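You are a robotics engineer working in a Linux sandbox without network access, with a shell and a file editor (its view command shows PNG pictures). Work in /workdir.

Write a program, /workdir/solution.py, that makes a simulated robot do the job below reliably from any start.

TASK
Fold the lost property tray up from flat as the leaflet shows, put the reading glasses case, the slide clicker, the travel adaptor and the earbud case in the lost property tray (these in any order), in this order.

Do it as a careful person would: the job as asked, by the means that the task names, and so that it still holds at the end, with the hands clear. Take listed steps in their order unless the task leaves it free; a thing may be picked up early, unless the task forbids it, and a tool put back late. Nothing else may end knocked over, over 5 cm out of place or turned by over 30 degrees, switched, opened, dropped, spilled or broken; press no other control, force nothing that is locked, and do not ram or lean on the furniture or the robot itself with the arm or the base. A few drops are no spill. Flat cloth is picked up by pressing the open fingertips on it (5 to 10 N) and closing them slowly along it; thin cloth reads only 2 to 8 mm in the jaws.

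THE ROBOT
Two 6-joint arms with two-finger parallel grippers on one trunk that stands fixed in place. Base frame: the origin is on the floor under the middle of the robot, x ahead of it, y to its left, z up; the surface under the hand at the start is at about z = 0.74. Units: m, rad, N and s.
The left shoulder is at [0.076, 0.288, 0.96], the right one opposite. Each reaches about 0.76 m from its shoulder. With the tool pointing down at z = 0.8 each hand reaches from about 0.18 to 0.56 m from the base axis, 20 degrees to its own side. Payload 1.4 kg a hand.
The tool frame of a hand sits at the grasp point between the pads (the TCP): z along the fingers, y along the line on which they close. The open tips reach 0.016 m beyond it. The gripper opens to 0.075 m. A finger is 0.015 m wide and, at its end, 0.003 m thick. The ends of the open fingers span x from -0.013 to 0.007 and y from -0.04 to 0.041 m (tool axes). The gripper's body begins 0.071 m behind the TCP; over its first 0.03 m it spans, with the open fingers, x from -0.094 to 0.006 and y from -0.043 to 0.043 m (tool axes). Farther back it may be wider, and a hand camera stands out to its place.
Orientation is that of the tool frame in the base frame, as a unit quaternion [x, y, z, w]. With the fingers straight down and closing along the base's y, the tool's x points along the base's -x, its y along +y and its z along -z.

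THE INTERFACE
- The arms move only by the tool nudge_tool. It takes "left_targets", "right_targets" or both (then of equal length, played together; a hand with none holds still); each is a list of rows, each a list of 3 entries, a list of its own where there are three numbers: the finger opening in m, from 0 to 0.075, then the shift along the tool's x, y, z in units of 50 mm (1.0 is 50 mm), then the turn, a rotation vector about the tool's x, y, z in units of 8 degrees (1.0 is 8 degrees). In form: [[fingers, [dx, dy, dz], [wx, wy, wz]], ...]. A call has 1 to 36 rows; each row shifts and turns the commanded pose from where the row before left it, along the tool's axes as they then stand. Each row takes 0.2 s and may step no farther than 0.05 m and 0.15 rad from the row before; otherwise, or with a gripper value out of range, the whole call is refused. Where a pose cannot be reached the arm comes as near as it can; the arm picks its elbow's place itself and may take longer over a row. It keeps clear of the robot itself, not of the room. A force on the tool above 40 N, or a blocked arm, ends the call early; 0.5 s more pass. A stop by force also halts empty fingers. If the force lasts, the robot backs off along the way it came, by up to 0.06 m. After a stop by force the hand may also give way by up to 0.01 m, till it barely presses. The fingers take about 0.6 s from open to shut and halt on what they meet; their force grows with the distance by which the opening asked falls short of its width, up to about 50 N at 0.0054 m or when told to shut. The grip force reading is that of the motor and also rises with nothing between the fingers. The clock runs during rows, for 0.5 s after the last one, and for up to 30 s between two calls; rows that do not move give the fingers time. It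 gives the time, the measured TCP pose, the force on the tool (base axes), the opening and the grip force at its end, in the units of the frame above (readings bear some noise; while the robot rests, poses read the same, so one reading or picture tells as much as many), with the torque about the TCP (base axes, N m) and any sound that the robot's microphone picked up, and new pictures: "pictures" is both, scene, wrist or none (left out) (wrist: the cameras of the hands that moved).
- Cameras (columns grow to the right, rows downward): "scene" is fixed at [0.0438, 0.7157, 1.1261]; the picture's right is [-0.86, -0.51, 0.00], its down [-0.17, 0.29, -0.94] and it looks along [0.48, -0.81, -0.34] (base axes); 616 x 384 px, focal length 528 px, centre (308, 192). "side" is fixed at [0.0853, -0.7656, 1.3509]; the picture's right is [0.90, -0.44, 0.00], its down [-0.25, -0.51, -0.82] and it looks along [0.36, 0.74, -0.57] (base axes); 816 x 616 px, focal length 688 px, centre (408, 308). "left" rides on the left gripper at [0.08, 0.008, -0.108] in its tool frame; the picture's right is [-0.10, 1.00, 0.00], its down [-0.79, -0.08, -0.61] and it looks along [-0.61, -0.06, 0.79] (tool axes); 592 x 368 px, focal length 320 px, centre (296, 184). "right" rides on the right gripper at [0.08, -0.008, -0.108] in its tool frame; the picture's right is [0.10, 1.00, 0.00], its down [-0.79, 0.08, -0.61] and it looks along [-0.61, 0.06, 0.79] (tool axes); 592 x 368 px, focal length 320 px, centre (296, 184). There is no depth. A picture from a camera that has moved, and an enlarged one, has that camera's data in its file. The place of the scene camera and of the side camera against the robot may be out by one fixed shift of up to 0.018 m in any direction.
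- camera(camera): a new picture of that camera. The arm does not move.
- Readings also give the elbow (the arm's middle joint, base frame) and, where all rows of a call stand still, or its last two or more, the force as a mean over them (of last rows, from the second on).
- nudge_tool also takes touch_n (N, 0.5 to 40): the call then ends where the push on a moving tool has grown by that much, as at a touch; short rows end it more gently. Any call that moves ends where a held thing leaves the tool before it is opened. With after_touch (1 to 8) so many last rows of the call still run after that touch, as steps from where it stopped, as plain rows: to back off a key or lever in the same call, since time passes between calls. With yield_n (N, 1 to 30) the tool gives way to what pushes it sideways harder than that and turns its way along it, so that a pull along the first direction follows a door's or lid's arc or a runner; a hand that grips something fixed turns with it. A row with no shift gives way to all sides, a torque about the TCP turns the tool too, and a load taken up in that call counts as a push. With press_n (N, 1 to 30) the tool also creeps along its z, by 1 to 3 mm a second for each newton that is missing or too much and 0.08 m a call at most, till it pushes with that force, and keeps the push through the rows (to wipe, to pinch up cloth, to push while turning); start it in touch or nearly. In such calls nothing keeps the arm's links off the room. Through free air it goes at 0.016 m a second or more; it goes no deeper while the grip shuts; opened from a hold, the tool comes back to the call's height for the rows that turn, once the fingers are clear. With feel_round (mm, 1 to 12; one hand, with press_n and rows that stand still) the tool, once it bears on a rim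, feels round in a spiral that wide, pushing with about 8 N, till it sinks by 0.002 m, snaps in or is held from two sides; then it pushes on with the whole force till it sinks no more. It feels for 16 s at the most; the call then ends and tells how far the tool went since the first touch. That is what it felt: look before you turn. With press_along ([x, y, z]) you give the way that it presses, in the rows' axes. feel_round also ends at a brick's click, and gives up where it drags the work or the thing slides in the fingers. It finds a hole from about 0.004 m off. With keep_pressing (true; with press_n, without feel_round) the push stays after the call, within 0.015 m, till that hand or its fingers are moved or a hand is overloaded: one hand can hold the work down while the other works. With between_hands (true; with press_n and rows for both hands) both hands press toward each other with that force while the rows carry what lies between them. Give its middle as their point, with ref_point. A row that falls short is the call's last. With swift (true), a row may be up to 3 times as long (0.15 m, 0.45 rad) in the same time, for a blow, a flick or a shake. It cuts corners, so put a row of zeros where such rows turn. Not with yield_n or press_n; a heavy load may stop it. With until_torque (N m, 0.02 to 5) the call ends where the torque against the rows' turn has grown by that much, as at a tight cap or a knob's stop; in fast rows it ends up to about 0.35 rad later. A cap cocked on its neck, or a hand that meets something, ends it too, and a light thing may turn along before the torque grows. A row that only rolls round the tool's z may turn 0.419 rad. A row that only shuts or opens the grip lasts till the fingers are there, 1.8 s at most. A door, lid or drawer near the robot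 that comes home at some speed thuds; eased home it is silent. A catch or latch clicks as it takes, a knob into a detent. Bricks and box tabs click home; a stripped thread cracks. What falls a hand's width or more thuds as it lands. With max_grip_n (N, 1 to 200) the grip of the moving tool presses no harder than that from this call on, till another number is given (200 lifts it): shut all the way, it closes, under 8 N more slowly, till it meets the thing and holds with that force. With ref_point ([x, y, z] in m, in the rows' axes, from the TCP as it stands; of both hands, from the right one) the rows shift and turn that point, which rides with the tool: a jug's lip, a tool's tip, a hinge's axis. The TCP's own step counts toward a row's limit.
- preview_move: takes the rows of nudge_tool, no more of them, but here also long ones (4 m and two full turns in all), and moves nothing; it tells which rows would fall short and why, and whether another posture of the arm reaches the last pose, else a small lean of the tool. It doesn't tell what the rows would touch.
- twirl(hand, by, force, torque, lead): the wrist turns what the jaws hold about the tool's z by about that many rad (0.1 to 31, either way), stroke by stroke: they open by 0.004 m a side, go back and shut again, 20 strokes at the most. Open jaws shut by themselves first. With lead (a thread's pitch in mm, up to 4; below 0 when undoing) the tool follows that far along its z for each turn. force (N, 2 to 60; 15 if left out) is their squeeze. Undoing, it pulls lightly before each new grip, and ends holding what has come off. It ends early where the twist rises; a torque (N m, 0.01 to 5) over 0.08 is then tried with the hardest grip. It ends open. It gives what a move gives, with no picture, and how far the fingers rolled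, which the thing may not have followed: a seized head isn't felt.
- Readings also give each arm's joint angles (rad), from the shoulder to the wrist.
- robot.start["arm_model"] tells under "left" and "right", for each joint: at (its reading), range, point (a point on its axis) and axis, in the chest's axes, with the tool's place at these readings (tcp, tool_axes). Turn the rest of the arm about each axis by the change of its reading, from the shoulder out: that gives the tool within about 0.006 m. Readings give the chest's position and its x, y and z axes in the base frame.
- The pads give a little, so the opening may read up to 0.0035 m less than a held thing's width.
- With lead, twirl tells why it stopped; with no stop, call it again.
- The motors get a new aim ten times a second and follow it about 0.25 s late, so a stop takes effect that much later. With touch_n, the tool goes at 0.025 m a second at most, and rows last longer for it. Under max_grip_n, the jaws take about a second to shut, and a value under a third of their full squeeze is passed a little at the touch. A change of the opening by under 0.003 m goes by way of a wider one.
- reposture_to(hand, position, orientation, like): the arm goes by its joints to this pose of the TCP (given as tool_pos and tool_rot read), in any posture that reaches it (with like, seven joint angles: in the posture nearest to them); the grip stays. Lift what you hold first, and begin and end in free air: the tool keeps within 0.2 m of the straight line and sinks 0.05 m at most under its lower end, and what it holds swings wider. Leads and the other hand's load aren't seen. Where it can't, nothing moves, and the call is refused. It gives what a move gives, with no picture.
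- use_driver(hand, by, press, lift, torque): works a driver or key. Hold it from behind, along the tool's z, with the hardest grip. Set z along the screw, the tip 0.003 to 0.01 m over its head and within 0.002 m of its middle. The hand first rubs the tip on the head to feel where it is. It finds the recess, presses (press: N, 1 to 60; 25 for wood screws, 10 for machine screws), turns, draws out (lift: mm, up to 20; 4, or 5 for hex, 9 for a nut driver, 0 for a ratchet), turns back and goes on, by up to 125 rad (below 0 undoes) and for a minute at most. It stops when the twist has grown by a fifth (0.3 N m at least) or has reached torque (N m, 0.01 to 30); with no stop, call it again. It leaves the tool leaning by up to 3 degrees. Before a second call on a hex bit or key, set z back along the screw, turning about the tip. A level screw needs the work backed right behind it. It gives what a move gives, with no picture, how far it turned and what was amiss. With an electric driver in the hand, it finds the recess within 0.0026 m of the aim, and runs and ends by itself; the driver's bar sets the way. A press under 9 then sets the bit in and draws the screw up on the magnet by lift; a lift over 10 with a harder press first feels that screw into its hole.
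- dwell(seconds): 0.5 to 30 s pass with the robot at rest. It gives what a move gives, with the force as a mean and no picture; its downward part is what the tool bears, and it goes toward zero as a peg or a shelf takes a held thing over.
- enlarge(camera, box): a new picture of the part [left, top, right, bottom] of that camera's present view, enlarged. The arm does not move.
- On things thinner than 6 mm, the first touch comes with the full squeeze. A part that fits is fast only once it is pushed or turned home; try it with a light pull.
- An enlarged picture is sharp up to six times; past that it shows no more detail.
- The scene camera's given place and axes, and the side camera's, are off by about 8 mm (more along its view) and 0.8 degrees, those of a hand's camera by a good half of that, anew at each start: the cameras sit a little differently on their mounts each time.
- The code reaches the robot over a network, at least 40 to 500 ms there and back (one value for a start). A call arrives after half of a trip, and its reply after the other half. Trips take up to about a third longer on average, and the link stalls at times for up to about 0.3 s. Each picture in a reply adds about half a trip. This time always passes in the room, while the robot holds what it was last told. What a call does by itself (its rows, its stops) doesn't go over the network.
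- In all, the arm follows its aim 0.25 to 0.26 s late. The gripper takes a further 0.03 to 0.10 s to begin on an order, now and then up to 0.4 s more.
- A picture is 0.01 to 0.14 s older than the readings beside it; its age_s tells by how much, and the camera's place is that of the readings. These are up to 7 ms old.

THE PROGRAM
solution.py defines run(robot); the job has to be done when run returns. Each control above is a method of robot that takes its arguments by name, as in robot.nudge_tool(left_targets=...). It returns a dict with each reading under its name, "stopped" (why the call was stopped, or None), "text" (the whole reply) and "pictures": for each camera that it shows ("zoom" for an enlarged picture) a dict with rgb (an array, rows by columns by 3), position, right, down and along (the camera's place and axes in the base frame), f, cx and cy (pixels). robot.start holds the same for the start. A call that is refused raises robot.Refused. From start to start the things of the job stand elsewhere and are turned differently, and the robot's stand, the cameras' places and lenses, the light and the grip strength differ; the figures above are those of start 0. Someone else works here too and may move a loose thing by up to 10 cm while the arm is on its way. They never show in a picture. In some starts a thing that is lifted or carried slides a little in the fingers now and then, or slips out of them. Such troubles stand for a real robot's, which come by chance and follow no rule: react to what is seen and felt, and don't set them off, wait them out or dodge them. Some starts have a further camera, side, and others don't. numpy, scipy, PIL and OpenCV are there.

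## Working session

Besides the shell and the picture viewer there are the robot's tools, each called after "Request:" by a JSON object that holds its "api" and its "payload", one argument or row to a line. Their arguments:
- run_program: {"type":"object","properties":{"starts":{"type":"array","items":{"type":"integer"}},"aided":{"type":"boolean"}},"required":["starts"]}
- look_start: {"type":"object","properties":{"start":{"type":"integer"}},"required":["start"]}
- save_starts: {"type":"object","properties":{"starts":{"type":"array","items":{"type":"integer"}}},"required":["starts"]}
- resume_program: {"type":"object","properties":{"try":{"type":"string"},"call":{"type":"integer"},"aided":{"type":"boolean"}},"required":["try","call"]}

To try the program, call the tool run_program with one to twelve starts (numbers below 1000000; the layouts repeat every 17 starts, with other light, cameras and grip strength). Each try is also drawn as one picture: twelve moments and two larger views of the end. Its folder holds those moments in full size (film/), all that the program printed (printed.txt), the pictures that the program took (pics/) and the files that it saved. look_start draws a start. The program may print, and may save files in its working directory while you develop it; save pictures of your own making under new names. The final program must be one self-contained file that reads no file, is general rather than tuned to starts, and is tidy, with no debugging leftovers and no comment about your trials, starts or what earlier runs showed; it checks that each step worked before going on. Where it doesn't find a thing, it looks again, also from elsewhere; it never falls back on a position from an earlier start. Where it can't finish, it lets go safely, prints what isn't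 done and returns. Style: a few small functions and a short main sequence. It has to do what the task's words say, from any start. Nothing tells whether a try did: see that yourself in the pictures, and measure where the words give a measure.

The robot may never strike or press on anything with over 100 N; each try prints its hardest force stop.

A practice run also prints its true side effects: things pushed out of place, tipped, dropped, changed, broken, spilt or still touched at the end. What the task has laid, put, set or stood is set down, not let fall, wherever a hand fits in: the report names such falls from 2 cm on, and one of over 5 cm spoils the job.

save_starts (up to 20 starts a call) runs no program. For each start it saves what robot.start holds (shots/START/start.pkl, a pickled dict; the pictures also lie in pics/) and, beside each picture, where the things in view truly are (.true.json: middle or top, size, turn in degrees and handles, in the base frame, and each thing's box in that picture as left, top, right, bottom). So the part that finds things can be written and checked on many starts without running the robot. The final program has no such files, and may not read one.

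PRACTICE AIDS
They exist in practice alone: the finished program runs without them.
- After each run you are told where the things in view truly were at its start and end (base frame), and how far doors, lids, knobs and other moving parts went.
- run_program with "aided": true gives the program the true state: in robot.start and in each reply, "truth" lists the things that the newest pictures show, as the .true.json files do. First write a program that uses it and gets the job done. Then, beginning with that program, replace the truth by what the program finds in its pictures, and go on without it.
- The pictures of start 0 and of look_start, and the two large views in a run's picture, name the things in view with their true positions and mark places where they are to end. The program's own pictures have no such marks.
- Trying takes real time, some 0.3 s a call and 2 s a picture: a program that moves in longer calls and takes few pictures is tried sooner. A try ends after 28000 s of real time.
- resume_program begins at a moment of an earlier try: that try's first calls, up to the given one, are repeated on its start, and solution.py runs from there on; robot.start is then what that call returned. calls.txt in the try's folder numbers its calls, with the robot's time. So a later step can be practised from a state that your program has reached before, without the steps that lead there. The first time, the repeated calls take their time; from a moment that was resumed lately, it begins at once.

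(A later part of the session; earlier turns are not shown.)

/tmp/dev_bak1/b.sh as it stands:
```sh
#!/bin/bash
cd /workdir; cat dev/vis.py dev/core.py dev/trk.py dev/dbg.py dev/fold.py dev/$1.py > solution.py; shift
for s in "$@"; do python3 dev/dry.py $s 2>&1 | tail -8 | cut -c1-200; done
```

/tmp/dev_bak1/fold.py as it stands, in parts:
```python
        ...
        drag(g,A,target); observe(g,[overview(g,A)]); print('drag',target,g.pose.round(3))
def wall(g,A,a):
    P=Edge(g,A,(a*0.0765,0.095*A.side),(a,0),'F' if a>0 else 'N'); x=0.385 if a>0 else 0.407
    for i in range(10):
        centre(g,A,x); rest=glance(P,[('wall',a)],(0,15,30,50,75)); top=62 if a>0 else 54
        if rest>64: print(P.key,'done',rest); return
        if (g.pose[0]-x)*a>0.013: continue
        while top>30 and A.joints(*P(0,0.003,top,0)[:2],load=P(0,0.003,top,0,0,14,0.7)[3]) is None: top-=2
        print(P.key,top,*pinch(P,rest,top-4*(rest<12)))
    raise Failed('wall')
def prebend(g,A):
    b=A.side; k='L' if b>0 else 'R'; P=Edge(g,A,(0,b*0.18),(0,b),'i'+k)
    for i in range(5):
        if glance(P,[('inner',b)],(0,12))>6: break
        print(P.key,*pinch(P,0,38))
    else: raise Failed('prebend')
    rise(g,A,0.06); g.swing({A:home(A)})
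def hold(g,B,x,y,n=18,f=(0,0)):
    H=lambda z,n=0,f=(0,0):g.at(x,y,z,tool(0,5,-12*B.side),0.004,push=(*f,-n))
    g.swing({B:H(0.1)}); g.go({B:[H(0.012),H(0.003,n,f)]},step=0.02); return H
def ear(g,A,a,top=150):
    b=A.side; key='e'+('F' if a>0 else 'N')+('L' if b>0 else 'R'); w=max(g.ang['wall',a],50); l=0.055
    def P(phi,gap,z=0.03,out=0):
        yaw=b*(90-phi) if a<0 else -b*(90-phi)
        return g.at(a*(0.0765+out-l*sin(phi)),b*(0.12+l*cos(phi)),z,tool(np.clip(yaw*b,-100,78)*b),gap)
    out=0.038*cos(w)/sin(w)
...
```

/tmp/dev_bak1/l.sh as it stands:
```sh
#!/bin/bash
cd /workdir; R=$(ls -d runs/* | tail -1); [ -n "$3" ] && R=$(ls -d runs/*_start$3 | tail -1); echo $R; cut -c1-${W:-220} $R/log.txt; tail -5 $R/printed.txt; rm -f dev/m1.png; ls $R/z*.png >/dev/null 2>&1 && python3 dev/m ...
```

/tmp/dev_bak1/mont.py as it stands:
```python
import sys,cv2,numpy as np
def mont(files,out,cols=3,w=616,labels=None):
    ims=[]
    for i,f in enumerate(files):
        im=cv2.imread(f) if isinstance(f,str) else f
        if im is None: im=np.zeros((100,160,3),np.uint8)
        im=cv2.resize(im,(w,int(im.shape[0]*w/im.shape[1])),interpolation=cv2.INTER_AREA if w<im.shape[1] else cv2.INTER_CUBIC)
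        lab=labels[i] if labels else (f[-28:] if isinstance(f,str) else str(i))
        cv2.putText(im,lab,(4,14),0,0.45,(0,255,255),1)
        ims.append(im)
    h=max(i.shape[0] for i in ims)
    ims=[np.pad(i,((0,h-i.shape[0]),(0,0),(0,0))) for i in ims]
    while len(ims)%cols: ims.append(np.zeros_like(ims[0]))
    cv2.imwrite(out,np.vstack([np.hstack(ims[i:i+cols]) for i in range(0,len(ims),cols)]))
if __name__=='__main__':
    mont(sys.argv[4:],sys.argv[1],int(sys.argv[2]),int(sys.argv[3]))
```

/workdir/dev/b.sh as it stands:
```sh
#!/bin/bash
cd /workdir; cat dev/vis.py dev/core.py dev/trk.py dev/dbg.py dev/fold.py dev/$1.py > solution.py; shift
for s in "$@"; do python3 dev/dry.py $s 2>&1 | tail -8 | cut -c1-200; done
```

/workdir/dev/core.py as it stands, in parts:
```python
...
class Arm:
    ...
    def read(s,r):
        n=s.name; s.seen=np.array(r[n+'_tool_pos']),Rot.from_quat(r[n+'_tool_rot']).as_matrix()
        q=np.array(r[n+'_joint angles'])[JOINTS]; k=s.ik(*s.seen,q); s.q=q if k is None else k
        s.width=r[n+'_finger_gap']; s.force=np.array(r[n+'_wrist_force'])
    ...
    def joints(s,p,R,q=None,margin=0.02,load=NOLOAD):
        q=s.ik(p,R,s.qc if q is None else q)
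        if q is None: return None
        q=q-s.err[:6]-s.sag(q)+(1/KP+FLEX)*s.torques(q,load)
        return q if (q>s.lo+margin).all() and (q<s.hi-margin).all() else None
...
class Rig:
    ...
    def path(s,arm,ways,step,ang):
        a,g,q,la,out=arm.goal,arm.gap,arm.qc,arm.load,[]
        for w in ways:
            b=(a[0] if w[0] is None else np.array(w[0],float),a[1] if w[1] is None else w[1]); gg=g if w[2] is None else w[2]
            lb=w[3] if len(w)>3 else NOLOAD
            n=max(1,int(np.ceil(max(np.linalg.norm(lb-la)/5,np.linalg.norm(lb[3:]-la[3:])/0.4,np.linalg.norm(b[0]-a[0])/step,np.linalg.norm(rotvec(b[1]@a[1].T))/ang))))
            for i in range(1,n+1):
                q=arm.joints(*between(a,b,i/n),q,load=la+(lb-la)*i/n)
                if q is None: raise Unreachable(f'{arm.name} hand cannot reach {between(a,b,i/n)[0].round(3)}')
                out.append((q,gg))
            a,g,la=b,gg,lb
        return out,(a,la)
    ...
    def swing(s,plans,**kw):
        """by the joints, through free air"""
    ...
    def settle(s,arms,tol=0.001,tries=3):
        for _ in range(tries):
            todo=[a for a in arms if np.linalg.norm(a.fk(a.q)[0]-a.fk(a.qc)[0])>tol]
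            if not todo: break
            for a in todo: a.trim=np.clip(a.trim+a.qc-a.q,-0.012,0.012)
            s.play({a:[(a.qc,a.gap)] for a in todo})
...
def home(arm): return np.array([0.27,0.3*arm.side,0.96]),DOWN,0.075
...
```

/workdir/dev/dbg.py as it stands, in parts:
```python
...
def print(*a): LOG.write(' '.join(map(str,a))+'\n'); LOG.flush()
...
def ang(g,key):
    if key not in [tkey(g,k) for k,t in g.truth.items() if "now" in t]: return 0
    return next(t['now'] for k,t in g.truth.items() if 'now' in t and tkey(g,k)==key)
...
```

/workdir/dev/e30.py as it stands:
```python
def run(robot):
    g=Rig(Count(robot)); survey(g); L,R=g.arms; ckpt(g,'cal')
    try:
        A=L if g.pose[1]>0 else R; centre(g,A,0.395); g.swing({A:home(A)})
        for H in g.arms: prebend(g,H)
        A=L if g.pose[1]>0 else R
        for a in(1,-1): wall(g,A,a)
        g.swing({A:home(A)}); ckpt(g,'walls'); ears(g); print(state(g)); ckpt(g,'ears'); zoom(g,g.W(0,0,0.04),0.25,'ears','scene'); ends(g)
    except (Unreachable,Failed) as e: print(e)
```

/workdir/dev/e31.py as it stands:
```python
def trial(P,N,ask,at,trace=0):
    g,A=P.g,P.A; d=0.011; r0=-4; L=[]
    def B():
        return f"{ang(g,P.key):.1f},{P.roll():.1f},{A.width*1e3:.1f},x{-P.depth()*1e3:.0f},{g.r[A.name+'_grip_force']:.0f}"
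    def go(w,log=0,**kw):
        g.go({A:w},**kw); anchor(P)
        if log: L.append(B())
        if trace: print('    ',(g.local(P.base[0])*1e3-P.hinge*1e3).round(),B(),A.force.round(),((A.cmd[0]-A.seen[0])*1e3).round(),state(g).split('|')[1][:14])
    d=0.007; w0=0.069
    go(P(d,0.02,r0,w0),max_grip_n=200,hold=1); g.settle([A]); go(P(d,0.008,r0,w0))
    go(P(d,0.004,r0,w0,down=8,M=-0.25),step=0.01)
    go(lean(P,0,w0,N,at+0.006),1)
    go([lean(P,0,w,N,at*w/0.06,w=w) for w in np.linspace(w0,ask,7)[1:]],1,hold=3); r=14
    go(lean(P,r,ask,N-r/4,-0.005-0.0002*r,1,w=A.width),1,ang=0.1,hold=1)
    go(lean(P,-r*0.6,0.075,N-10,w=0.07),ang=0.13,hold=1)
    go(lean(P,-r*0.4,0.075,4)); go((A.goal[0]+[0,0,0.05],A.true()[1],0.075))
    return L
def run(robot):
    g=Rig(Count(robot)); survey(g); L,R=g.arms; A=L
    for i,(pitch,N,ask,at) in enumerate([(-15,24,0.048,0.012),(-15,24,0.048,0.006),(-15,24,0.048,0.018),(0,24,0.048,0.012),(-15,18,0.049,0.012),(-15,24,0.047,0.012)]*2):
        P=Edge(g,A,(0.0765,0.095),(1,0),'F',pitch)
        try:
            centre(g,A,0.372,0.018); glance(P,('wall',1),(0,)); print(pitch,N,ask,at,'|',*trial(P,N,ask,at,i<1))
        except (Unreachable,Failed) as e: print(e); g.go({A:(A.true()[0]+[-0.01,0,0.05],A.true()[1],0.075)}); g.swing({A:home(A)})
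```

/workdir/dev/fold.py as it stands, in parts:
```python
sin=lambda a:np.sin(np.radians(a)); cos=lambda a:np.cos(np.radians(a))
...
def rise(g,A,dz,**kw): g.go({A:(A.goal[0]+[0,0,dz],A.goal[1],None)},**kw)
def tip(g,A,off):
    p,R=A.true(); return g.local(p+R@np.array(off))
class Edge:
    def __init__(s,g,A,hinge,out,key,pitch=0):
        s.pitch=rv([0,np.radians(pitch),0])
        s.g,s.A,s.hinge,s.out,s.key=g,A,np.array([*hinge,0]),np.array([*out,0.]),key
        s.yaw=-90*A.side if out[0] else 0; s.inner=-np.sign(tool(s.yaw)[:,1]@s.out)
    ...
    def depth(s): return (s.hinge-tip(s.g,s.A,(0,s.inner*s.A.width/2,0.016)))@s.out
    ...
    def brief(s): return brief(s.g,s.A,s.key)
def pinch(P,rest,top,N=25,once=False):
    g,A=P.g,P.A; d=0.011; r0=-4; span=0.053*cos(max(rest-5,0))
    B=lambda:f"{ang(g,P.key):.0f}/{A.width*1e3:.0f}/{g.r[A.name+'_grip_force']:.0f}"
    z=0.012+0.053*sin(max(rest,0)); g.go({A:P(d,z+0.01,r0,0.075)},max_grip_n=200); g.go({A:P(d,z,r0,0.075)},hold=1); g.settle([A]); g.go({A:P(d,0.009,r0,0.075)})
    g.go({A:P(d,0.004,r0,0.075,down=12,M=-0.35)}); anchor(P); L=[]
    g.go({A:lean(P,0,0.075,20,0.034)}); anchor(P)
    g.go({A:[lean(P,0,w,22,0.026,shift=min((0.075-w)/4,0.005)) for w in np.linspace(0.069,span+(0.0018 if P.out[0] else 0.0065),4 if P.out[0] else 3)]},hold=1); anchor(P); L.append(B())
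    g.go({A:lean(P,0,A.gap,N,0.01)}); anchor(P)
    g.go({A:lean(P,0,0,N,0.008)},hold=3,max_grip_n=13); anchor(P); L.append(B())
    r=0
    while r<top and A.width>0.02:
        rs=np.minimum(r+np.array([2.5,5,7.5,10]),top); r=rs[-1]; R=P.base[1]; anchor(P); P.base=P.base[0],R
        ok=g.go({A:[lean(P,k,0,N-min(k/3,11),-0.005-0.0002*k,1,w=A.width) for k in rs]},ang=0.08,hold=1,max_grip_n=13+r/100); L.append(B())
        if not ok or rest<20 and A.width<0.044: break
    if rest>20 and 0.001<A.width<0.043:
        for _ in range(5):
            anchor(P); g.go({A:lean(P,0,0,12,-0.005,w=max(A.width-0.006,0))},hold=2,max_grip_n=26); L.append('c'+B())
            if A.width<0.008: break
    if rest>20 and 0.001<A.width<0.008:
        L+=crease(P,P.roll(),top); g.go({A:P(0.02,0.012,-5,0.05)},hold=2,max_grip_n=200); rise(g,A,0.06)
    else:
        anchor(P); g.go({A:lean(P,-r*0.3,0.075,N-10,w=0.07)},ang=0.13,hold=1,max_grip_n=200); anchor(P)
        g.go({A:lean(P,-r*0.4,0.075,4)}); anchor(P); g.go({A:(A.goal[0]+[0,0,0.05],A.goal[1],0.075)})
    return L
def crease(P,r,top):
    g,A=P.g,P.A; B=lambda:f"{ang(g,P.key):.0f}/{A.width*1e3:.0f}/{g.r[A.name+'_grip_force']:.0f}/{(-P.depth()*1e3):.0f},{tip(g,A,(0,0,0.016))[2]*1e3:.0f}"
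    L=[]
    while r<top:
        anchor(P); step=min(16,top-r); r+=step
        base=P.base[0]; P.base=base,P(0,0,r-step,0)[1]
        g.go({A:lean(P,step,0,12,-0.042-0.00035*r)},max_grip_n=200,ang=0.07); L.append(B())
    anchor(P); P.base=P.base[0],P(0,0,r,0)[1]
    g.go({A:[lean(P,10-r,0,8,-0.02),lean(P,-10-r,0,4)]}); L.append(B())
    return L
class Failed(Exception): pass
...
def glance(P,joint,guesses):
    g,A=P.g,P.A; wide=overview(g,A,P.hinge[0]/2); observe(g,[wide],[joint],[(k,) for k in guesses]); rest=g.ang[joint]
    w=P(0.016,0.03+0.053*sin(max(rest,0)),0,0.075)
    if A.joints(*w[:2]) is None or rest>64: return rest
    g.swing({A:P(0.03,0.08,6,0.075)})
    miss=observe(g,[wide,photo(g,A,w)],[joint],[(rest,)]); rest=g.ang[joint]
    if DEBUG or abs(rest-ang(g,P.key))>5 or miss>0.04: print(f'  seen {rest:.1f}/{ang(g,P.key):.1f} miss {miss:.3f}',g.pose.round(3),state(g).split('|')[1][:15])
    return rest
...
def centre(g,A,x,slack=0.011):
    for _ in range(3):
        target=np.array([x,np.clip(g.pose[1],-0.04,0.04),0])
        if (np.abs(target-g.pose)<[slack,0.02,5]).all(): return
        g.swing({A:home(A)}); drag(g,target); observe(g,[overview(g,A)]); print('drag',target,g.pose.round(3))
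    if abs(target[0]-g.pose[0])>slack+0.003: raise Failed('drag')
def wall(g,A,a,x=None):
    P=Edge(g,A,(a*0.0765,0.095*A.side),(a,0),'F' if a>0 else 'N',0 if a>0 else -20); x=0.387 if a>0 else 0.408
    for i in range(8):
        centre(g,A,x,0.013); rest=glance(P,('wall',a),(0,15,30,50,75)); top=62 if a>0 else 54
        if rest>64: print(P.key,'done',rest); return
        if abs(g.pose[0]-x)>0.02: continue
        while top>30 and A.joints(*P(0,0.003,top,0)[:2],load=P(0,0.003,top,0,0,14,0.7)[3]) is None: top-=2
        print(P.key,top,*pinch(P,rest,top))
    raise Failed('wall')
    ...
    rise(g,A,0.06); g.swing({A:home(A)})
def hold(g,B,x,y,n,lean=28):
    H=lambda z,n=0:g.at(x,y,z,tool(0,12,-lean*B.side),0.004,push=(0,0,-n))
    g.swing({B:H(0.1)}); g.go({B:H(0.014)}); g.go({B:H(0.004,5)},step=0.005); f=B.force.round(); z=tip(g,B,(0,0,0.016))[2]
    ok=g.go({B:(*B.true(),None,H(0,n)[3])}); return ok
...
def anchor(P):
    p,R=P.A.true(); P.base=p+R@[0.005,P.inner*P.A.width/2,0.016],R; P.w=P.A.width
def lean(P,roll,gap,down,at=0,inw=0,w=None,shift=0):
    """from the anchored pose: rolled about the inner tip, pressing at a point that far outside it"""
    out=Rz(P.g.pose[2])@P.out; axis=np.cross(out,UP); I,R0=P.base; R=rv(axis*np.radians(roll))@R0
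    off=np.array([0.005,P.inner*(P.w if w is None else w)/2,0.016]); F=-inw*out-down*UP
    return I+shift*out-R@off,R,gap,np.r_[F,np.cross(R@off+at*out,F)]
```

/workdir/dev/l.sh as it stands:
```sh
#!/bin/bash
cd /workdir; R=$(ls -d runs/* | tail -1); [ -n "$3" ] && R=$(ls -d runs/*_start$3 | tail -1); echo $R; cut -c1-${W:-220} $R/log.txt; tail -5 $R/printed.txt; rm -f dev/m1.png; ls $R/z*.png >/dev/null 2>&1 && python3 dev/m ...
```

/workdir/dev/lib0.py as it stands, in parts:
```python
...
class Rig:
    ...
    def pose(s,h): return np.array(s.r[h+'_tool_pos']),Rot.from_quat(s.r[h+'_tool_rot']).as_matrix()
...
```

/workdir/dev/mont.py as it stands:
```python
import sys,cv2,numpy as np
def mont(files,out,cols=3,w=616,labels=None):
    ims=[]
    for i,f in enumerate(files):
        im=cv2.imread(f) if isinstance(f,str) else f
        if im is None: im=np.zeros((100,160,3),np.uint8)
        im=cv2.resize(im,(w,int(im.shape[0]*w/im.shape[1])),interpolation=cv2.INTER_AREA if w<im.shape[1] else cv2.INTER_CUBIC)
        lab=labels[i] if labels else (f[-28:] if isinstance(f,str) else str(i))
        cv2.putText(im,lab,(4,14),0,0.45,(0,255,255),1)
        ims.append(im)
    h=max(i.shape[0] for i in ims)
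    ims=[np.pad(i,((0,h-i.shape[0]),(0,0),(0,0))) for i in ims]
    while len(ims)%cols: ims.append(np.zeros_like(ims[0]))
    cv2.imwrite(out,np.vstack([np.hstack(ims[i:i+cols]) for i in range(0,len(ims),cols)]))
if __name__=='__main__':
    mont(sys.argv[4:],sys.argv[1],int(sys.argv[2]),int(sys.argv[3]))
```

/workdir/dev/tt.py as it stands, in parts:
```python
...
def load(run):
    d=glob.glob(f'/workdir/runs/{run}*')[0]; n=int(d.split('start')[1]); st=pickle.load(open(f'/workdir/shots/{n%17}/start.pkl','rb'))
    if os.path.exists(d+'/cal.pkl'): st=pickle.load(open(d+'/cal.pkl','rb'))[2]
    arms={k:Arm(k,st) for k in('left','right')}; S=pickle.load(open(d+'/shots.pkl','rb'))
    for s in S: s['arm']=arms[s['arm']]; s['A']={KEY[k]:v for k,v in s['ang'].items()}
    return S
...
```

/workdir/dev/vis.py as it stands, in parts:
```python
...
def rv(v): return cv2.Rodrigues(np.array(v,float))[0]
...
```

```bash
cd /workdir; dev/l.sh
```

```text
runs/057_start11
CAL [ 0.3705  0.013  18.0943] 1463 1634 0.2 [2, 2]
drag [0.372 0.013 0.   ] [0.378 0.013 6.653]
drag [0.372  0.0132 0.    ] [0.377 0.014 3.047]
     [-6. -0. 21.] 0.0,-3.5,68.7,x-6,0 [-2.  0. -0.] [-0.  0. -1.]  tray -2,-3,1 
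     [-6.  0.  9.] 0.0,-4.2,68.7,x-6,0 [ 2. -2.  2.] [-2. -0. -3.]  tray -2,-3,1 
     [-8.  1.  4.] 0.0,-4.6,68.7,x-8,0 [0. 0. 9.] [-14.   7. -26.]  tray -2,-3,1 
     [-7.  1.  5.] 0.0,-3.6,68.2,x-7,0 [-3. -0. 26.] [-37.  23. -72.]  tray -2,-3,1 
     [3. 0. 2.] 1.1,-1.2,50.7,x3,12 [ 3. -0. 24.] [-49.  23. -66.]  tray -0,-2,2 
     [ 5. -2.  3.] 0.1,11.9,47.1,x4,0 [ 2. -1. 23.] [-67.  31. -62.]  tray -0,-2,2 
     [5. 1. 2.] 0.1,4.1,75.1,x5,0 [ 6. -2. 14.] [-28.  12. -44.]  tray -0,-2,2 
     [4. 2. 1.] 0.1,-1.6,75.2,x4,0 [-6.  2.  3.] [ -4.   1. -12.]  tray -0,-2,2 
     [ 3.  2. 46.] 0.1,-2.4,75.2,x3,0 [ 4. -2. -2.] [ 1. -1.  4.]  tray -0,-2,1 
-15 24 0.048 0.012 | 0.0,-3.6,68.2,x-7,0 1.1,-1.2,50.7,x3,12 0.1,11.9,47.1,x4,0
-15 24 0.048 0.006 | 0.1,-3.9,68.4,x-8,0 0.9,-1.5,50.2,x4,13 0.1,11.9,47.1,x4,0
-15 24 0.048 0.018 | 0.1,-3.9,68.7,x-7,0 0.4,-2.0,51.2,x2,16 13.6,11.5,50.9,x3,14
0 24 0.048 0.012 | 0.1,-3.2,68.6,x-7,0 1.2,-1.4,49.6,x1,8 0.2,12.5,47.4,x2,0
-15 18 0.049 0.012 | 0.2,-3.7,68.6,x-8,0 1.0,-1.2,49.9,x4,4 0.1,13.2,48.7,x7,0
-15 24 0.047 0.012 | 0.1,-3.9,68.0,x-7,0 0.8,-1.6,49.1,x5,13 0.1,11.2,45.9,x6,0
-15 24 0.048 0.012 | 0.1,-4.1,68.1,x-6,0 0.7,-1.6,49.3,x6,9 0.1,11.3,47.3,x5,0
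STOP the force on the tool  trial:633 [[-9, 4, 2], [1, 0, 0]] row 2 (left 
-15 24 0.048 0.006 | 0.1,-3.6,68.1,x-8,0 1.8,-0.7,50.2,x5,13 0.2,12.9,47.1,x5,0
-15 24 0.048 0.018 | 0.2,-3.6,68.7,x-9,0 1.5,-0.6,48.4,x5,3 0.2,13.1,47.6,x4,0
STOP the force on the tool  trial:633 [[2, 0, 2], [0, 0, 0]] row 2 (left 
0 24 0.048 0.012 | 0.2,-3.9,68.6,x-8,0 0.6,-1.4,50.2,x3,13 0.1,11.9,47.5,x4,0
-15 18 0.049 0.012 | 0.1,-3.8,68.8,x-8,0 0.9,-1.3,49.5,x5,5 0.0,12.5,47.9,x5,0
-15 24 0.047 0.012 | 0.1,-3.7,68.1,x-9,0 1.9,-0.2,47.7,x7,8 0.2,13.0,46.2,x4,0
```

```bash
cd /workdir; sed -i 's|np.linalg.norm(lb-la)/5,|np.linalg.norm(lb-la)/3.5,|' dev/core.py; python3 - <<'E'
s=open('dev/e31.py').read()
a=s.index("    go(lean(P,0,w0,N,at+0.006),1)"); b=s.index("    go(lean(P,r,ask")
s=s[:a]+'''    go(lean(P,0,w0,N,0.014))
    go([lean(P,0,w,N,0.012,w=w,shift=0.004*(w<0.057)) for w in np.linspace(w0,0.051,6)[1:]],1,hold=2)
    go(lean(P,0,0.051,N,at),1,hold=1); go(lean(P,0,0.051,N,0.016))
    go(lean(P,0,ask,N,0.016,w=0.05),1,hold=3); r=14
'''+s[b:]
s=s.replace("[(-15,24,0.048,0.012),(-15,24,0.048,0.006),(-15,24,0.048,0.018),(0,24,0.048,0.012),(-15,18,0.049,0.012),(-15,24,0.047,0.012)]","[(-15,22,0.0475,0.036),(-15,22,0.0475,0.028),(-15,22,0.0475,0.045),(0,22,0.0475,0.036),(-15,22,0.0465,0.036),(-15,22,0.048,0.036)]")
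s=s.replace("at,i<1)","at,0)")
open('dev/e31.py','w').write(s)
E
dev/b.sh e31
```

```text
(no output)
```

Request:
{"api": "run_program", "payload": {
  "starts": [11],
  "aided": true
}}

```text
start 11: the program ran to its end; ended at 422 s after 269 calls; force stops 0; side effects: none; picture: runs/058_start11/film.png
truly, at the start (base frame, m): lost property tray middle [0.368, 0.009, 0.741], turned -74.0 degrees; reading glasses case middle [0.391, 0.394, 0.756], turned -175.0 degrees; lost property tray inside top [0.372, 0.01, 0.743], turned -74.0 degrees; slide clicker middle [0.329, -0.398, 0.75], turned -16.0 degrees; travel adaptor middle [0.238, -0.315, 0.759], turned 21.0 degrees; earbud case middle [0.224, 0.302, 0.752], turned 58.0 degrees; lost property tray right front ear middle [0.314, -0.168, 0.741], turned to 0.0 degrees (shut 90.0, open 0.0); lost property tray front wall middle [0.269, -0.02, 0.741], turned to 0.0 degrees (shut 90.0, open 0.0); lost property tray right outer wall middle [0.411, -0.135, 0.741], turned to 0.0 degrees (shut 90.0, open 0.0); lost property tray left outer wall middle [0.326, 0.153, 0.741], turned to 0.0 degrees (shut 90.0, open 0.0); lost property tray left wall top middle [0.317, 0.182, 0.741], turned to 0.0 degrees (shut 90.0, open 0.0); lost property tray right wall top middle [0.419, -0.163, 0.741], turned to 0.0 degrees (shut 90.0, open 0.0); lost property tray left inner wall middle [0.309, 0.21, 0.741], turned to 0.0 degrees (shut 90.0, open 0.0); lost property tray left front ear middle [0.227, 0.128, 0.741], turned to 0.0 degrees (shut 90.0, open 0.0); lost property tray right inner wall middle [0.427, -0.191, 0.741], turned to 0.0 degrees (shut 90.0, open 0.0); lost property tray left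 back ear middle [0.422, 0.186, 0.741], turned to 0.0 degrees (shut 90.0, open 0.0)
truly, at the end (base frame, m): lost property tray middle [0.379, 0.013, 0.741], turned -93.0 degrees; reading glasses case middle [0.391, 0.394, 0.756], turned -175.0 degrees; lost property tray inside top [0.383, 0.013, 0.743], turned -93.0 degrees; slide clicker middle [0.329, -0.398, 0.75], turned -16.0 degrees; travel adaptor middle [0.238, -0.315, 0.759], turned 21.0 degrees; earbud case middle [0.224, 0.302, 0.752], turned 58.0 degrees; lost property tray left back ear middle [0.489, 0.162, 0.742], turned to 0.1 degrees (shut 90.0, open 0.0); lost property tray back wall middle [0.482, 0.008, 0.742], turned to 0.1 degrees (shut 90.0, open 0.0); lost property tray left outer wall middle [0.387, 0.163, 0.742], turned to 0.1 degrees (shut 90.0, open 0.0); lost property tray left wall top middle [0.388, 0.193, 0.742], turned to -0.0 degrees (shut 90.0, open 0.0); card tray leaflet middle [0.67, 0.136, 0.873], turned -80.0 degrees; lost property tray left inner wall middle [0.39, 0.222, 0.742], turned to -0.0 degrees (shut 90.0, open 0.0); lost property tray left front ear middle [0.285, 0.172, 0.742], turned to 0.1 degrees (shut 90.0, open 0.0); lost property tray front wall middle [0.276, 0.018, 0.742], turned to 0.0 degrees (shut 90.0, open 0.0); lost property tray right back ear middle [0.473, -0.146, 0.742], turned to 0.3 degrees (shut 90.0, open 0.0); lost property tray right inner wall middle [0.369, -0.196, 0.742], turned to -0.0 degrees (shut 90.0, open 0.0)
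truly, parts that move: lost property tray right front ear turns from 90 (shut) to 0 (open) degrees: 0 at the start, 0 to 0.1 on the way, 0.1 at the end; lost property tray front wall turns from 90 (shut) to 0 (open) degrees: 0 at the start, 0 to 0.1 on the way, 0 at the end; lost property tray right outer wall turns from 90 (shut) to 0 (open) degrees: 0 at the start, 0 to 0.3 on the way, 0.1 at the end; lost property tray left outer wall turns from 90 (shut) to 0 (open) degrees: 0 at the start, 0 to 0.2 on the way, 0.1 at the end; lost property tray left wall top turns from 90 (shut) to 0 (open) degrees: 0 at the start, 0 to 0 on the way, -0 at the end; lost property tray right wall top turns from 90 (shut) to 0 (open) degrees: 0 at the start, 0 to 0 on the way, -0 at the end; lost property tray left inner wall turns from 90 (shut) to 0 (open) degrees: 0 at the start, 0 to 0 on the way, -0 at the end; lost property tray left front ear turns from 90 (shut) to 0 (open) degrees: 0 at the start, 0 to 0.1 on the way, 0.1 at the end
```

```bash
cd /workdir; dev/l.sh
```

```text
runs/058_start11
CAL [ 0.3704  0.0135 17.9145] 1478 1636 0.2 [2, 2]
drag [0.372  0.0135 0.    ] [0.377 0.011 5.457]
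drag [0.372  0.0114 0.    ] [0.376 0.011 5.214]
drag [0.372  0.0115 0.    ] [0.375 0.012 4.494]
-15 22 0.0475 0.036 | 0.1,-1.9,51.8,x6,3 0.1,-2.2,51.2,x6,1 0.1,-2.2,48.9,x8,5 0.1,11.0,47.5,x7,0
-15 22 0.0475 0.028 | 0.0,-2.2,51.1,x10,0 0.0,-2.3,51.1,x10,0 0.0,-2.8,47.5,x13,0 0.0,10.1,47.3,x13,0
-15 22 0.0475 0.045 | 0.1,-2.1,51.8,x4,3 0.1,-2.4,51.4,x4,2 0.0,-2.3,47.8,x8,4 0.1,10.8,46.8,x8,0
0 22 0.0475 0.036 | 0.0,-2.3,51.7,x7,4 0.0,-2.1,50.9,x10,1 0.0,-2.6,47.6,x11,1 0.1,10.9,46.9,x12,0
-15 22 0.0465 0.036 | 0.2,-2.0,51.4,x6,2 0.1,-2.3,51.4,x5,2 0.3,-2.1,48.7,x8,12 0.1,11.4,45.9,x8,0
-15 22 0.048 0.036 | 0.0,-1.9,52.2,x4,3 0.0,-2.2,51.9,x3,3 0.1,-2.0,49.4,x6,9 0.1,11.3,47.6,x5,0
-15 22 0.0475 0.036 | 0.1,-2.1,51.8,x5,6 0.1,-2.1,51.7,x5,5 0.3,-2.1,49.0,x6,8 0.1,11.5,47.5,x7,0
-15 22 0.0475 0.028 | 0.1,-1.9,52.7,x4,7 0.1,-1.8,52.7,x5,7 0.3,-1.9,49.5,x7,14 0.1,11.5,47.0,x8,0
-15 22 0.0475 0.045 | 0.1,-2.2,51.5,x5,2 0.1,-2.4,51.7,x4,2 0.3,-2.3,49.0,x6,10 0.1,10.7,47.1,x6,0
0 22 0.0475 0.036 | 0.1,-2.2,50.9,x7,0 0.1,-2.1,50.6,x9,0 0.0,-2.7,47.5,x10,0 0.1,10.5,46.9,x10,0
-15 22 0.0465 0.036 | 0.1,-1.7,51.5,x8,2 0.1,-2.1,51.5,x7,2 0.1,-2.0,48.0,x11,9 0.1,10.5,45.7,x10,0
drag [0.372  0.0141 0.    ] [ 0.382  0.019 -0.871]
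-15 22 0.048 0.036 | 0.1,-1.9,51.6,x6,2 0.1,-2.1,51.6,x6,2 0.1,-1.9,49.4,x7,6 0.1,11.1,48.2,x6,0
```

```bash
cd /workdir; python3 - <<'E'
s=open('dev/e31.py').read()
a=s.index("    go(lean(P,0,w0,N,0.014))"); b=s.index("    go(lean(P,-r*0.6")
s=s[:a]+'''    go(lean(P,0,w0,N,0.016))
    go([lean(P,0,w,N,0.013*w/0.06,w=w) for w in np.linspace(w0,ask,7)[1:]],1,hold=2); r=16
    go(lean(P,0,0,N,0.008),1,hold=2,max_grip_n=at)
    go(lean(P,r,0,N-r/4,-0.005-0.0002*r,1,w=A.width),1,ang=0.1,hold=1)
'''+s[b:]
s=s.replace("w=0.07),ang=0.13,hold=1)","w=0.07),ang=0.13,hold=1,max_grip_n=200)")
s=s.replace("[(-15,22,0.0475,0.036),(-15,22,0.0475,0.028),(-15,22,0.0475,0.045),(0,22,0.0475,0.036),(-15,22,0.0465,0.036),(-15,22,0.048,0.036)]*2","[(-15,24,0.048,13),(-15,24,0.048,17),(-15,24,0.048,22),(0,24,0.048,17)]*3")
open('dev/e31.py','w').write(s)
E
dev/b.sh e31
```

```text
(no output)
```

Request:
{"api": "run_program", "payload": {
  "starts": [11],
  "aided": true
}}

```text
start 11: the program ran to its end; ended at 379 s after 234 calls; force stops 0; side effects: none; picture: runs/059_start11/film.png
truly, at the start (base frame, m): lost property tray middle [0.368, 0.009, 0.741], turned -74.0 degrees; reading glasses case middle [0.391, 0.394, 0.756], turned -175.0 degrees; lost property tray inside top [0.372, 0.01, 0.743], turned -74.0 degrees; slide clicker middle [0.329, -0.398, 0.75], turned -16.0 degrees; travel adaptor middle [0.238, -0.315, 0.759], turned 21.0 degrees; earbud case middle [0.224, 0.302, 0.752], turned 58.0 degrees; lost property tray right front ear middle [0.314, -0.168, 0.741], turned to 0.0 degrees (shut 90.0, open 0.0); lost property tray front wall middle [0.269, -0.02, 0.741], turned to 0.0 degrees (shut 90.0, open 0.0); lost property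 tray right outer wall middle [0.411, -0.135, 0.741], turned to 0.0 degrees (shut 90.0, open 0.0); lost property tray left outer wall middle [0.326, 0.153, 0.741], turned to 0.0 degrees (shut 90.0, open 0.0); lost property tray left wall top middle [0.317, 0.182, 0.741], turned to 0.0 degrees (shut 90.0, open 0.0); lost property tray right wall top middle [0.419, -0.163, 0.741], turned to 0.0 degrees (shut 90.0, open 0.0); lost property tray left inner wall middle [0.309, 0.21, 0.741], turned to 0.0 degrees (shut 90.0, open 0.0); lost property tray left front ear middle [0.227, 0.128, 0.741], turned to 0.0 degrees (shut 90.0, open 0.0); lost property tray right inner wall middle [0.427, -0.191, 0.741], turned to 0.0 degrees (shut 90.0, open 0.0); lost property tray left back ear middle [0.422, 0.186, 0.741], turned to 0.0 degrees (shut 90.0, open 0.0)
truly, at the end (base frame, m): lost property tray middle [0.381, 0.021, 0.741], turned -94.0 degrees; reading glasses case middle [0.391, 0.394, 0.756], turned -175.0 degrees; lost property tray inside top [0.385, 0.021, 0.743], turned -94.0 degrees; slide clicker middle [0.329, -0.398, 0.75], turned -16.0 degrees; travel adaptor middle [0.238, -0.315, 0.759], turned 21.0 degrees; earbud case middle [0.224, 0.302, 0.752], turned 58.0 degrees; lost property tray left back ear middle [0.493, 0.169, 0.743], turned to 0.7 degrees (shut 90.0, open 0.0); lost property tray back wall middle [0.484, 0.015, 0.742], turned to 2.1 degrees (shut 90.0, open 0.0); lost property tray left outer wall middle [0.391, 0.171, 0.742], turned to 0.3 degrees (shut 90.0, open 0.0); lost property tray left wall top middle [0.393, 0.201, 0.742], turned to -0.0 degrees (shut 90.0, open 0.0); card tray leaflet middle [0.67, 0.136, 0.873], turned -80.0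 degrees; lost property tray left inner wall middle [0.395, 0.23, 0.742], turned to -0.1 degrees (shut 90.0, open 0.0); lost property tray left front ear middle [0.29, 0.182, 0.742], turned to 0.2 degrees (shut 90.0, open 0.0); lost property tray front wall middle [0.278, 0.028, 0.742], turned to 0.1 degrees (shut 90.0, open 0.0); lost property tray right back ear middle [0.473, -0.139, 0.743], turned to 0.3 degrees (shut 90.0, open 0.0); lost property tray right inner wall middle [0.368, -0.188, 0.742], turned to -0.0 degrees (shut 90.0, open 0.0)
truly, parts that move: lost property tray right front ear turns from 90 (shut) to 0 (open) degrees: 0 at the start, 0 to 0.1 on the way, 0.1 at the end; lost property tray front wall turns from 90 (shut) to 0 (open) degrees: 0 at the start, 0 to 0.1 on the way, 0.1 at the end; lost property tray right outer wall turns from 90 (shut) to 0 (open) degrees: 0 at the start, 0 to 0.3 on the way, 0.2 at the end; lost property tray left outer wall turns from 90 (shut) to 0 (open) degrees: 0 at the start, 0 to 0.6 on the way, 0.3 at the end; lost property tray left wall top turns from 90 (shut) to 0 (open) degrees: 0 at the start, 0 to 0 on the way, -0 at the end; lost property tray right wall top turns from 90 (shut) to 0 (open) degrees: 0 at the start, 0 to 0 on the way, -0 at the end; lost property tray left inner wall turns from 90 (shut) to 0 (open) degrees: 0 at the start, -0.1 to 0 on the way, -0.1 at the end; lost property tray left front ear turns from 90 (shut) to 0 (open) degrees: 0 at the start, 0 to 0.2 on the way, 0.2 at the end
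```

```bash
cd /workdir; dev/l.sh
```

```text
runs/059_start11
CAL [ 0.3704  0.0135 17.9975] 1477 1631 0.2 [2, 2]
drag [0.372  0.0135 0.    ] [0.376 0.015 8.25 ]
drag [0.372 0.015 0.   ] [0.372 0.017 4.445]
-15 24 0.048 13 | 0.7,-1.7,49.2,x4,7 0.6,-1.7,48.8,x5,15 0.1,12.1,22.0,x10,0
-15 24 0.048 17 | 0.3,-0.4,49.0,x5,6 0.3,-0.6,48.9,x3,14 0.1,14.2,25.1,x8,0
-15 24 0.048 22 | 1.3,-0.9,48.8,x6,4 1.3,-1.1,47.1,x7,19 0.1,13.6,26.1,x11,0
0 24 0.048 17 | 0.6,-1.6,50.7,x2,11 0.5,-1.9,50.3,x2,15 0.2,12.5,23.2,x8,0
-15 24 0.048 13 | 0.5,-1.6,50.9,x3,16 0.4,-1.8,50.9,x3,16 0.2,12.5,30.1,x7,0
-15 24 0.048 17 | 1.0,-1.1,48.6,x5,5 0.9,-1.1,48.4,x7,14 0.1,13.2,27.7,x10,0
-15 24 0.048 22 | 1.1,-0.9,50.7,x4,15 1.4,-0.9,48.5,x7,18 15.9,13.8,48.5,x5,18
0 24 0.048 17 | 0.5,-1.9,50.4,x3,12 0.5,-2.0,50.3,x4,15 14.4,12.7,50.2,x4,15
-15 24 0.048 13 | 1.0,-1.6,50.5,x5,13 1.0,-1.5,50.5,x6,13 0.3,11.3,11.9,x10,0
drag [0.372  0.0218 0.    ] [ 0.383  0.028 -1.038]
-15 24 0.048 17 | 1.0,-1.6,50.8,x3,12 1.1,-1.7,50.6,x5,14 15.4,13.2,50.3,x3,14
-15 24 0.048 22 | 2.5,-1.1,50.6,x3,11 2.8,-0.9,48.1,x6,20 17.6,14.4,48.1,x5,19
0 24 0.048 17 | 1.8,-1.7,49.9,x4,9 1.8,-2.0,49.8,x4,15 15.2,13.2,49.8,x5,15
```

```bash
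cd /workdir; python3 - <<'E'
s=open('dev/fold.py').read()
a=s.index('def pinch('); b=s.index('def crease(')
s=s[:a]+'''def B(P):
    A=P.A; return f"{ang(P.g,P.key):.0f}/{A.width*1e3:.0f}/{P.g.r[A.name+'_grip_force']:.0f}"
def step(P,w,**kw):
    ok=P.g.go({P.A:w},**kw); anchor(P); return ok
def seize(P,rest,spans,d=0.008,N=23):
    """one fingertip against the crease, the other pad against the free edge"""
    g,A=P.g,P.A; flat=rest<4; r0=-4 if flat else 0; w0=min(0.075,spans[0]+0.018); z=0.018+0.053*sin(max(rest,0)); P.r=0; stops=g.stops
    g.swing({A:P(d,z+0.05,r0+5,w0)},max_grip_n=200); step(P,P(d,z,r0,w0),hold=1); g.settle([A]); step(P,P(d,0.008,r0,w0))
    step(P,P(d,0.004,r0,w0,down=8,M=-0.25*flat),step=0.01); step(P,lean(P,0,w0,N,0.016 if flat else 0.003))
    for span in spans:
        if g.stops>stops: return False
        ws=np.linspace(A.gap,span-0.0048,int((A.gap-span+0.0048)/0.0033)+1)[1:]
        step(P,[lean(P,0,w,N,0.22*w if flat else 0.003,w=w) for w in ws],hold=2); P.L.append(B(P))
        if g.r[A.name+'_grip_force']>7: break
    step(P,lean(P,0,0,N,0.008 if flat else 0),hold=2,max_grip_n=15); P.L.append(B(P))
    return g.stops==stops and (rest>20 or A.width>spans[-1]-0.007)
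def roll(P,top,least,stride=10,N=23):
    g,A=P.g,P.A; R=P.base[1]
    while P.r<top:
        rs=np.minimum(P.r+np.arange(2.5,stride+1,2.5),top); P.r=r=rs[-1]; P.base=P.base[0],R
        ok=step(P,[lean(P,k,0,N-min(k/4,9),-0.005-0.0002*k,1,w=A.width) for k in np.unique(rs)],ang=0.08,hold=1,max_grip_n=15+r/100); P.L.append(B(P))
        if not ok or A.width<least: return False
    return True
def release(P):
    g,A=P.g,P.A; anchor(P); r=max(P.roll(),0)
    step(P,lean(P,-r*0.3,0.075,min(12,-A.load[2]),w=0.07),ang=0.13,hold=1,max_grip_n=200); step(P,lean(P,-r*0.4,0.075,3))
    g.go({A:(A.goal[0]+[0,0,0.06],A.goal[1],0.075)}); print(P.key,A.name[0],*P.L); P.L=[]
def overfold(P,top):
    g,A=P.g,P.A
    for _ in range(5):
        if not 0.008<A.width<0.045: break
        step(P,lean(P,0,0,12,-0.005,w=max(A.width-0.006,0)),hold=2,max_grip_n=26); P.L.append('c'+B(P))
    if not 0.001<A.width<0.008: return release(P)
    P.L+=crease(P,P.roll(),top); g.go({A:P(0.02,0.012,-5,0.05)},hold=2,max_grip_n=200); rise(g,A,0.06); print(P.key,A.name[0],*P.L); P.L=[]
'''+s[b:]
a=s.index('def wall('); b=s.index('def hold(')
s=s[:a]+'''def wall(g,A,a):
    P,Q=[Edge(g,H,(a*0.0765,0.095*H.side),(a,0),'F' if a>0 else 'N',-15 if a>0 else -20) for H in(A,g.arms[A is g.left])]; x=0.385 if a>0 else 0.408
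    for i in range(12):
        centre(g,A,x,0.015); rest=glance(P,('wall',a),(0,15,30,50,75)); top=62 if a>0 else 54
        if rest>64: print(P.key,'done',rest); return
        if abs(g.pose[0]-x)>0.02: continue
        while top>30 and A.joints(*P(0,0.003,top,0)[:2],load=P(0,0.003,top,0,0,14,0.7)[3]) is None: top-=2
        if rest<9:
            rise(g,A,0.05); lifted=seize(Q,0,[0.0528]) and roll(Q,9,0.044); held=lifted and seize(P,9,[0.0524]); release(Q); g.swing({Q.A:home(Q.A)})
            if not lifted: continue
        else: held=seize(P,rest,[0.0528*cos(rest)+0.001])
        if held: roll(P,top,0.044 if rest<20 else 0.02)
        overfold(P,top) if held and rest>20 else release(P)
    raise Failed('wall')
def prebend(g,A):
    b=A.side; k='L' if b>0 else 'R'; P=Edge(g,A,(0,b*0.1763),(0,b),'i'+k)
    for i in range(10):
        glance(P,('inner',b),(0,12))
        if g.ang['inner',b]+g.ang.get(('top',b),0)>6.5: break
        if seize(P,0,[0.0597,0.053],0.007): roll(P,42,0.044,21)
        release(P)
    else: raise Failed('prebend')
    rise(g,A,0.06); g.swing({A:home(A)})
'''+s[b:]
s=s.replace("s.pitch=rv([0,np.radians(pitch),0])\n","s.pitch=rv([0,np.radians(pitch),0]); s.L=[]\n")
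s=s.replace("g,A=P.g,P.A; B=lambda:f\"{ang(g,P.key):.0f}/{A.width*1e3:.0f}/{g.r[A.name+'_grip_force']:.0f}/{(-P.depth()*1e3):.0f},{tip(g,A,(0,0,0.016))[2]*1e3:.0f}\"","g,A=P.g,P.A").replace("L.append(B())","L.append(B(P))")
s=s.replace("def hold(g,B,x,y,n","def hold(g,B,x,y,n")
open('dev/fold.py','w').write(s)
E
sed -i 's/centre(g,A,0.395)/centre(g,A,0.39)/' dev/e30.py; dev/b.sh e30 4
```

```text
call 206 CLOSE 0.039
call 207 CLOSE 0.045
dry done ] [4, 4]  tray -7,4,1 7 
eNL 0°/0mm/0N/(-1,-0,-1) -> 0.0
look 0.01 [ 0.408 -0.005  0.   ] [6, 6]  tray -7,4,1 7 
eNL 0°/0mm/0N/(-1,-0,-1) -> 0.0
ears
```

Request:
{"api": "run_program", "payload": {
  "starts": [11],
  "aided": true
}}

```text
start 11: the program ran to its end; ended at 510 s after 293 calls; force stops 3, the hardest at 40 N; side effects: lost tray front is still touched; picture: runs/060_start11/film.png
truly, at the start (base frame, m): lost property tray middle [0.368, 0.009, 0.741], turned -74.0 degrees; reading glasses case middle [0.391, 0.394, 0.756], turned -175.0 degrees; lost property tray inside top [0.372, 0.01, 0.743], turned -74.0 degrees; slide clicker middle [0.329, -0.398, 0.75], turned -16.0 degrees; travel adaptor middle [0.238, -0.315, 0.759], turned 21.0 degrees; earbud case middle [0.224, 0.302, 0.752], turned 58.0 degrees; lost property tray right front ear middle [0.314, -0.168, 0.741], turned to 0.0 degrees (shut 90.0, open 0.0); lost property tray front wall middle [0.269, -0.02, 0.741], turned to 0.0 degrees (shut 90.0, open 0.0); lost property tray right outer wall middle [0.411, -0.135, 0.741], turned to 0.0 degrees (shut 90.0, open 0.0); lost property tray left outer wall middle [0.326, 0.153, 0.741], turned to 0.0 degrees (shut 90.0, open 0.0); lost property tray left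 wall top middle [0.317, 0.182, 0.741], turned to 0.0 degrees (shut 90.0, open 0.0); lost property tray right wall top middle [0.419, -0.163, 0.741], turned to 0.0 degrees (shut 90.0, open 0.0); lost property tray left inner wall middle [0.309, 0.21, 0.741], turned to 0.0 degrees (shut 90.0, open 0.0); lost property tray left front ear middle [0.227, 0.128, 0.741], turned to 0.0 degrees (shut 90.0, open 0.0); lost property tray right inner wall middle [0.427, -0.191, 0.741], turned to 0.0 degrees (shut 90.0, open 0.0); lost property tray left back ear middle [0.422, 0.186, 0.741], turned to 0.0 degrees (shut 90.0, open 0.0)
truly, at the end (base frame, m): lost property tray middle [0.439, -0.02, 0.742], turned -87.0 degrees; reading glasses case middle [0.391, 0.394, 0.756], turned -175.0 degrees; lost property tray inside top [0.443, -0.02, 0.743], turned -87.0 degrees; slide clicker middle [0.329, -0.398, 0.75], turned -16.0 degrees; travel adaptor middle [0.238, -0.315, 0.759], turned 21.0 degrees; earbud case middle [0.224, 0.302, 0.752], turned 58.0 degrees; lost property tray left front ear middle [0.35, 0.129, 0.766], turned to 0.2 degrees (shut 90.0, open 0.0); lost property tray left outer wall middle [0.431, 0.129, 0.742], turned to 0.5 degrees (shut 90.0, open 0.0); lost property tray front wall middle [0.358, -0.025, 0.768], turned to 78.3 degrees (shut 90.0, open 0.0); lost property tray left wall top middle [0.43, 0.159, 0.742], turned to -0.7 degrees (shut 90.0, open 0.0); lost property tray left inner wall middle [0.428, 0.188, 0.748], turned to 13.5 degrees (shut 90.0, open 0.0); lost property tray left back ear middle [0.514, 0.138, 0.766], turned to -1.1 degrees (shut 90.0, open 0.0); lost property tray back wall middle [0.522, -0.016, 0.767], turned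 to 75.4 degrees (shut 90.0, open 0.0); lost property tray right front ear middle [0.366, -0.179, 0.766], turned to 0.2 degrees (shut 90.0, open 0.0); lost property tray right outer wall middle [0.448, -0.17, 0.742], turned to 0.2 degrees (shut 90.0, open 0.0); lost property tray right wall top middle [0.449, -0.2, 0.742], turned to -0.8 degrees (shut 90.0, open 0.0)
truly, parts that move: lost property tray right front ear turns from 90 (shut) to 0 (open) degrees: 0 at the start, 0 to 0.3 on the way, 0.2 at the end; lost property tray front wall turns from 90 (shut) to 0 (open) degrees: 0 at the start, 0 to 78.3 on the way, 78.3 at the end; lost property tray right outer wall turns from 90 (shut) to 0 (open) degrees: 0 at the start, -0.2 to 0.6 on the way, 0.2 at the end; lost property tray left outer wall turns from 90 (shut) to 0 (open) degrees: 0 at the start, -0.2 to 0.8 on the way, 0.5 at the end; lost property tray left wall top turns from 90 (shut) to 0 (open) degrees: 0 at the start, -1.1 to 9.6 on the way, -0.7 at the end; lost property tray right wall top turns from 90 (shut) to 0 (open) degrees: 0 at the start, -1.3 to 9.2 on the way, -0.8 at the end; lost property tray left inner wall turns from 90 (shut) to 0 (open) degrees: 0 at the start, 0 to 36.6 on the way, 13.5 at the end; lost property tray left front ear turns from 90 (shut) to 0 (open) degrees: 0 at the start, 0 to 0.3 on the way, 0.2 at the end
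```

```bash
cd /workdir; W=150 dev/l.sh
```

```text
runs/060_start11
CAL [ 0.3703  0.0129 17.9169] 1480 1641 0.2 [2, 2]
CKPT cal 13
drag [0.39   0.0129 0.    ] [0.382 0.009 7.983]
drag [0.39   0.0089 0.    ] [0.388 0.01  3.482]
iL l 0/57/12 0/57/12 13/53/15 35/47/14 37/47/13
iR r -0/58/15 -0/58/15 13/54/14 8/38/0
F r 0/49/6 0/35/6
F r 2/50/13 2/50/12 0/35/0
STOP the force on the tool  step:432<seize:441<wall:524 [[0, 0, 0], [-7, -1, 26]] row 5 (right
F r 1/52/0 0/42/12
STOP the force on the tool  step:432<seize:441<wall:524 [[1, -2, -1], [-9, -1, 26]] row 4 (right
F r 1/58/2 0/49/14
F r 2/51/12 2/51/12 10/51/12
F l 12/51/16 12/51/16 21/50/14 31/50/12 41/48/16 51/48/15 61/48/15 71/48/14 74/48/14
F l 51/39/3 65/26/5 92/8/10 107/3/16 120/3/20 135/4/52 142/6/52 80/2/52
F done 77.17606943692945
drag [0.408 0.006 0.   ] [0.403 0.002 0.83 ]
N r 2/51/16 2/51/16 10/51/15
STOP the force on the tool  step:432<roll:449<wall:527 [[-3, 0, 16], [1, 0, -1]] row 3 (left 
N l 11/50/13 11/50/13 20/50/13 31/50/12 41/48/12 50/48/11 60/48/11 29/44/0
left hand cannot reach [0.357 0.077 0.771]
```

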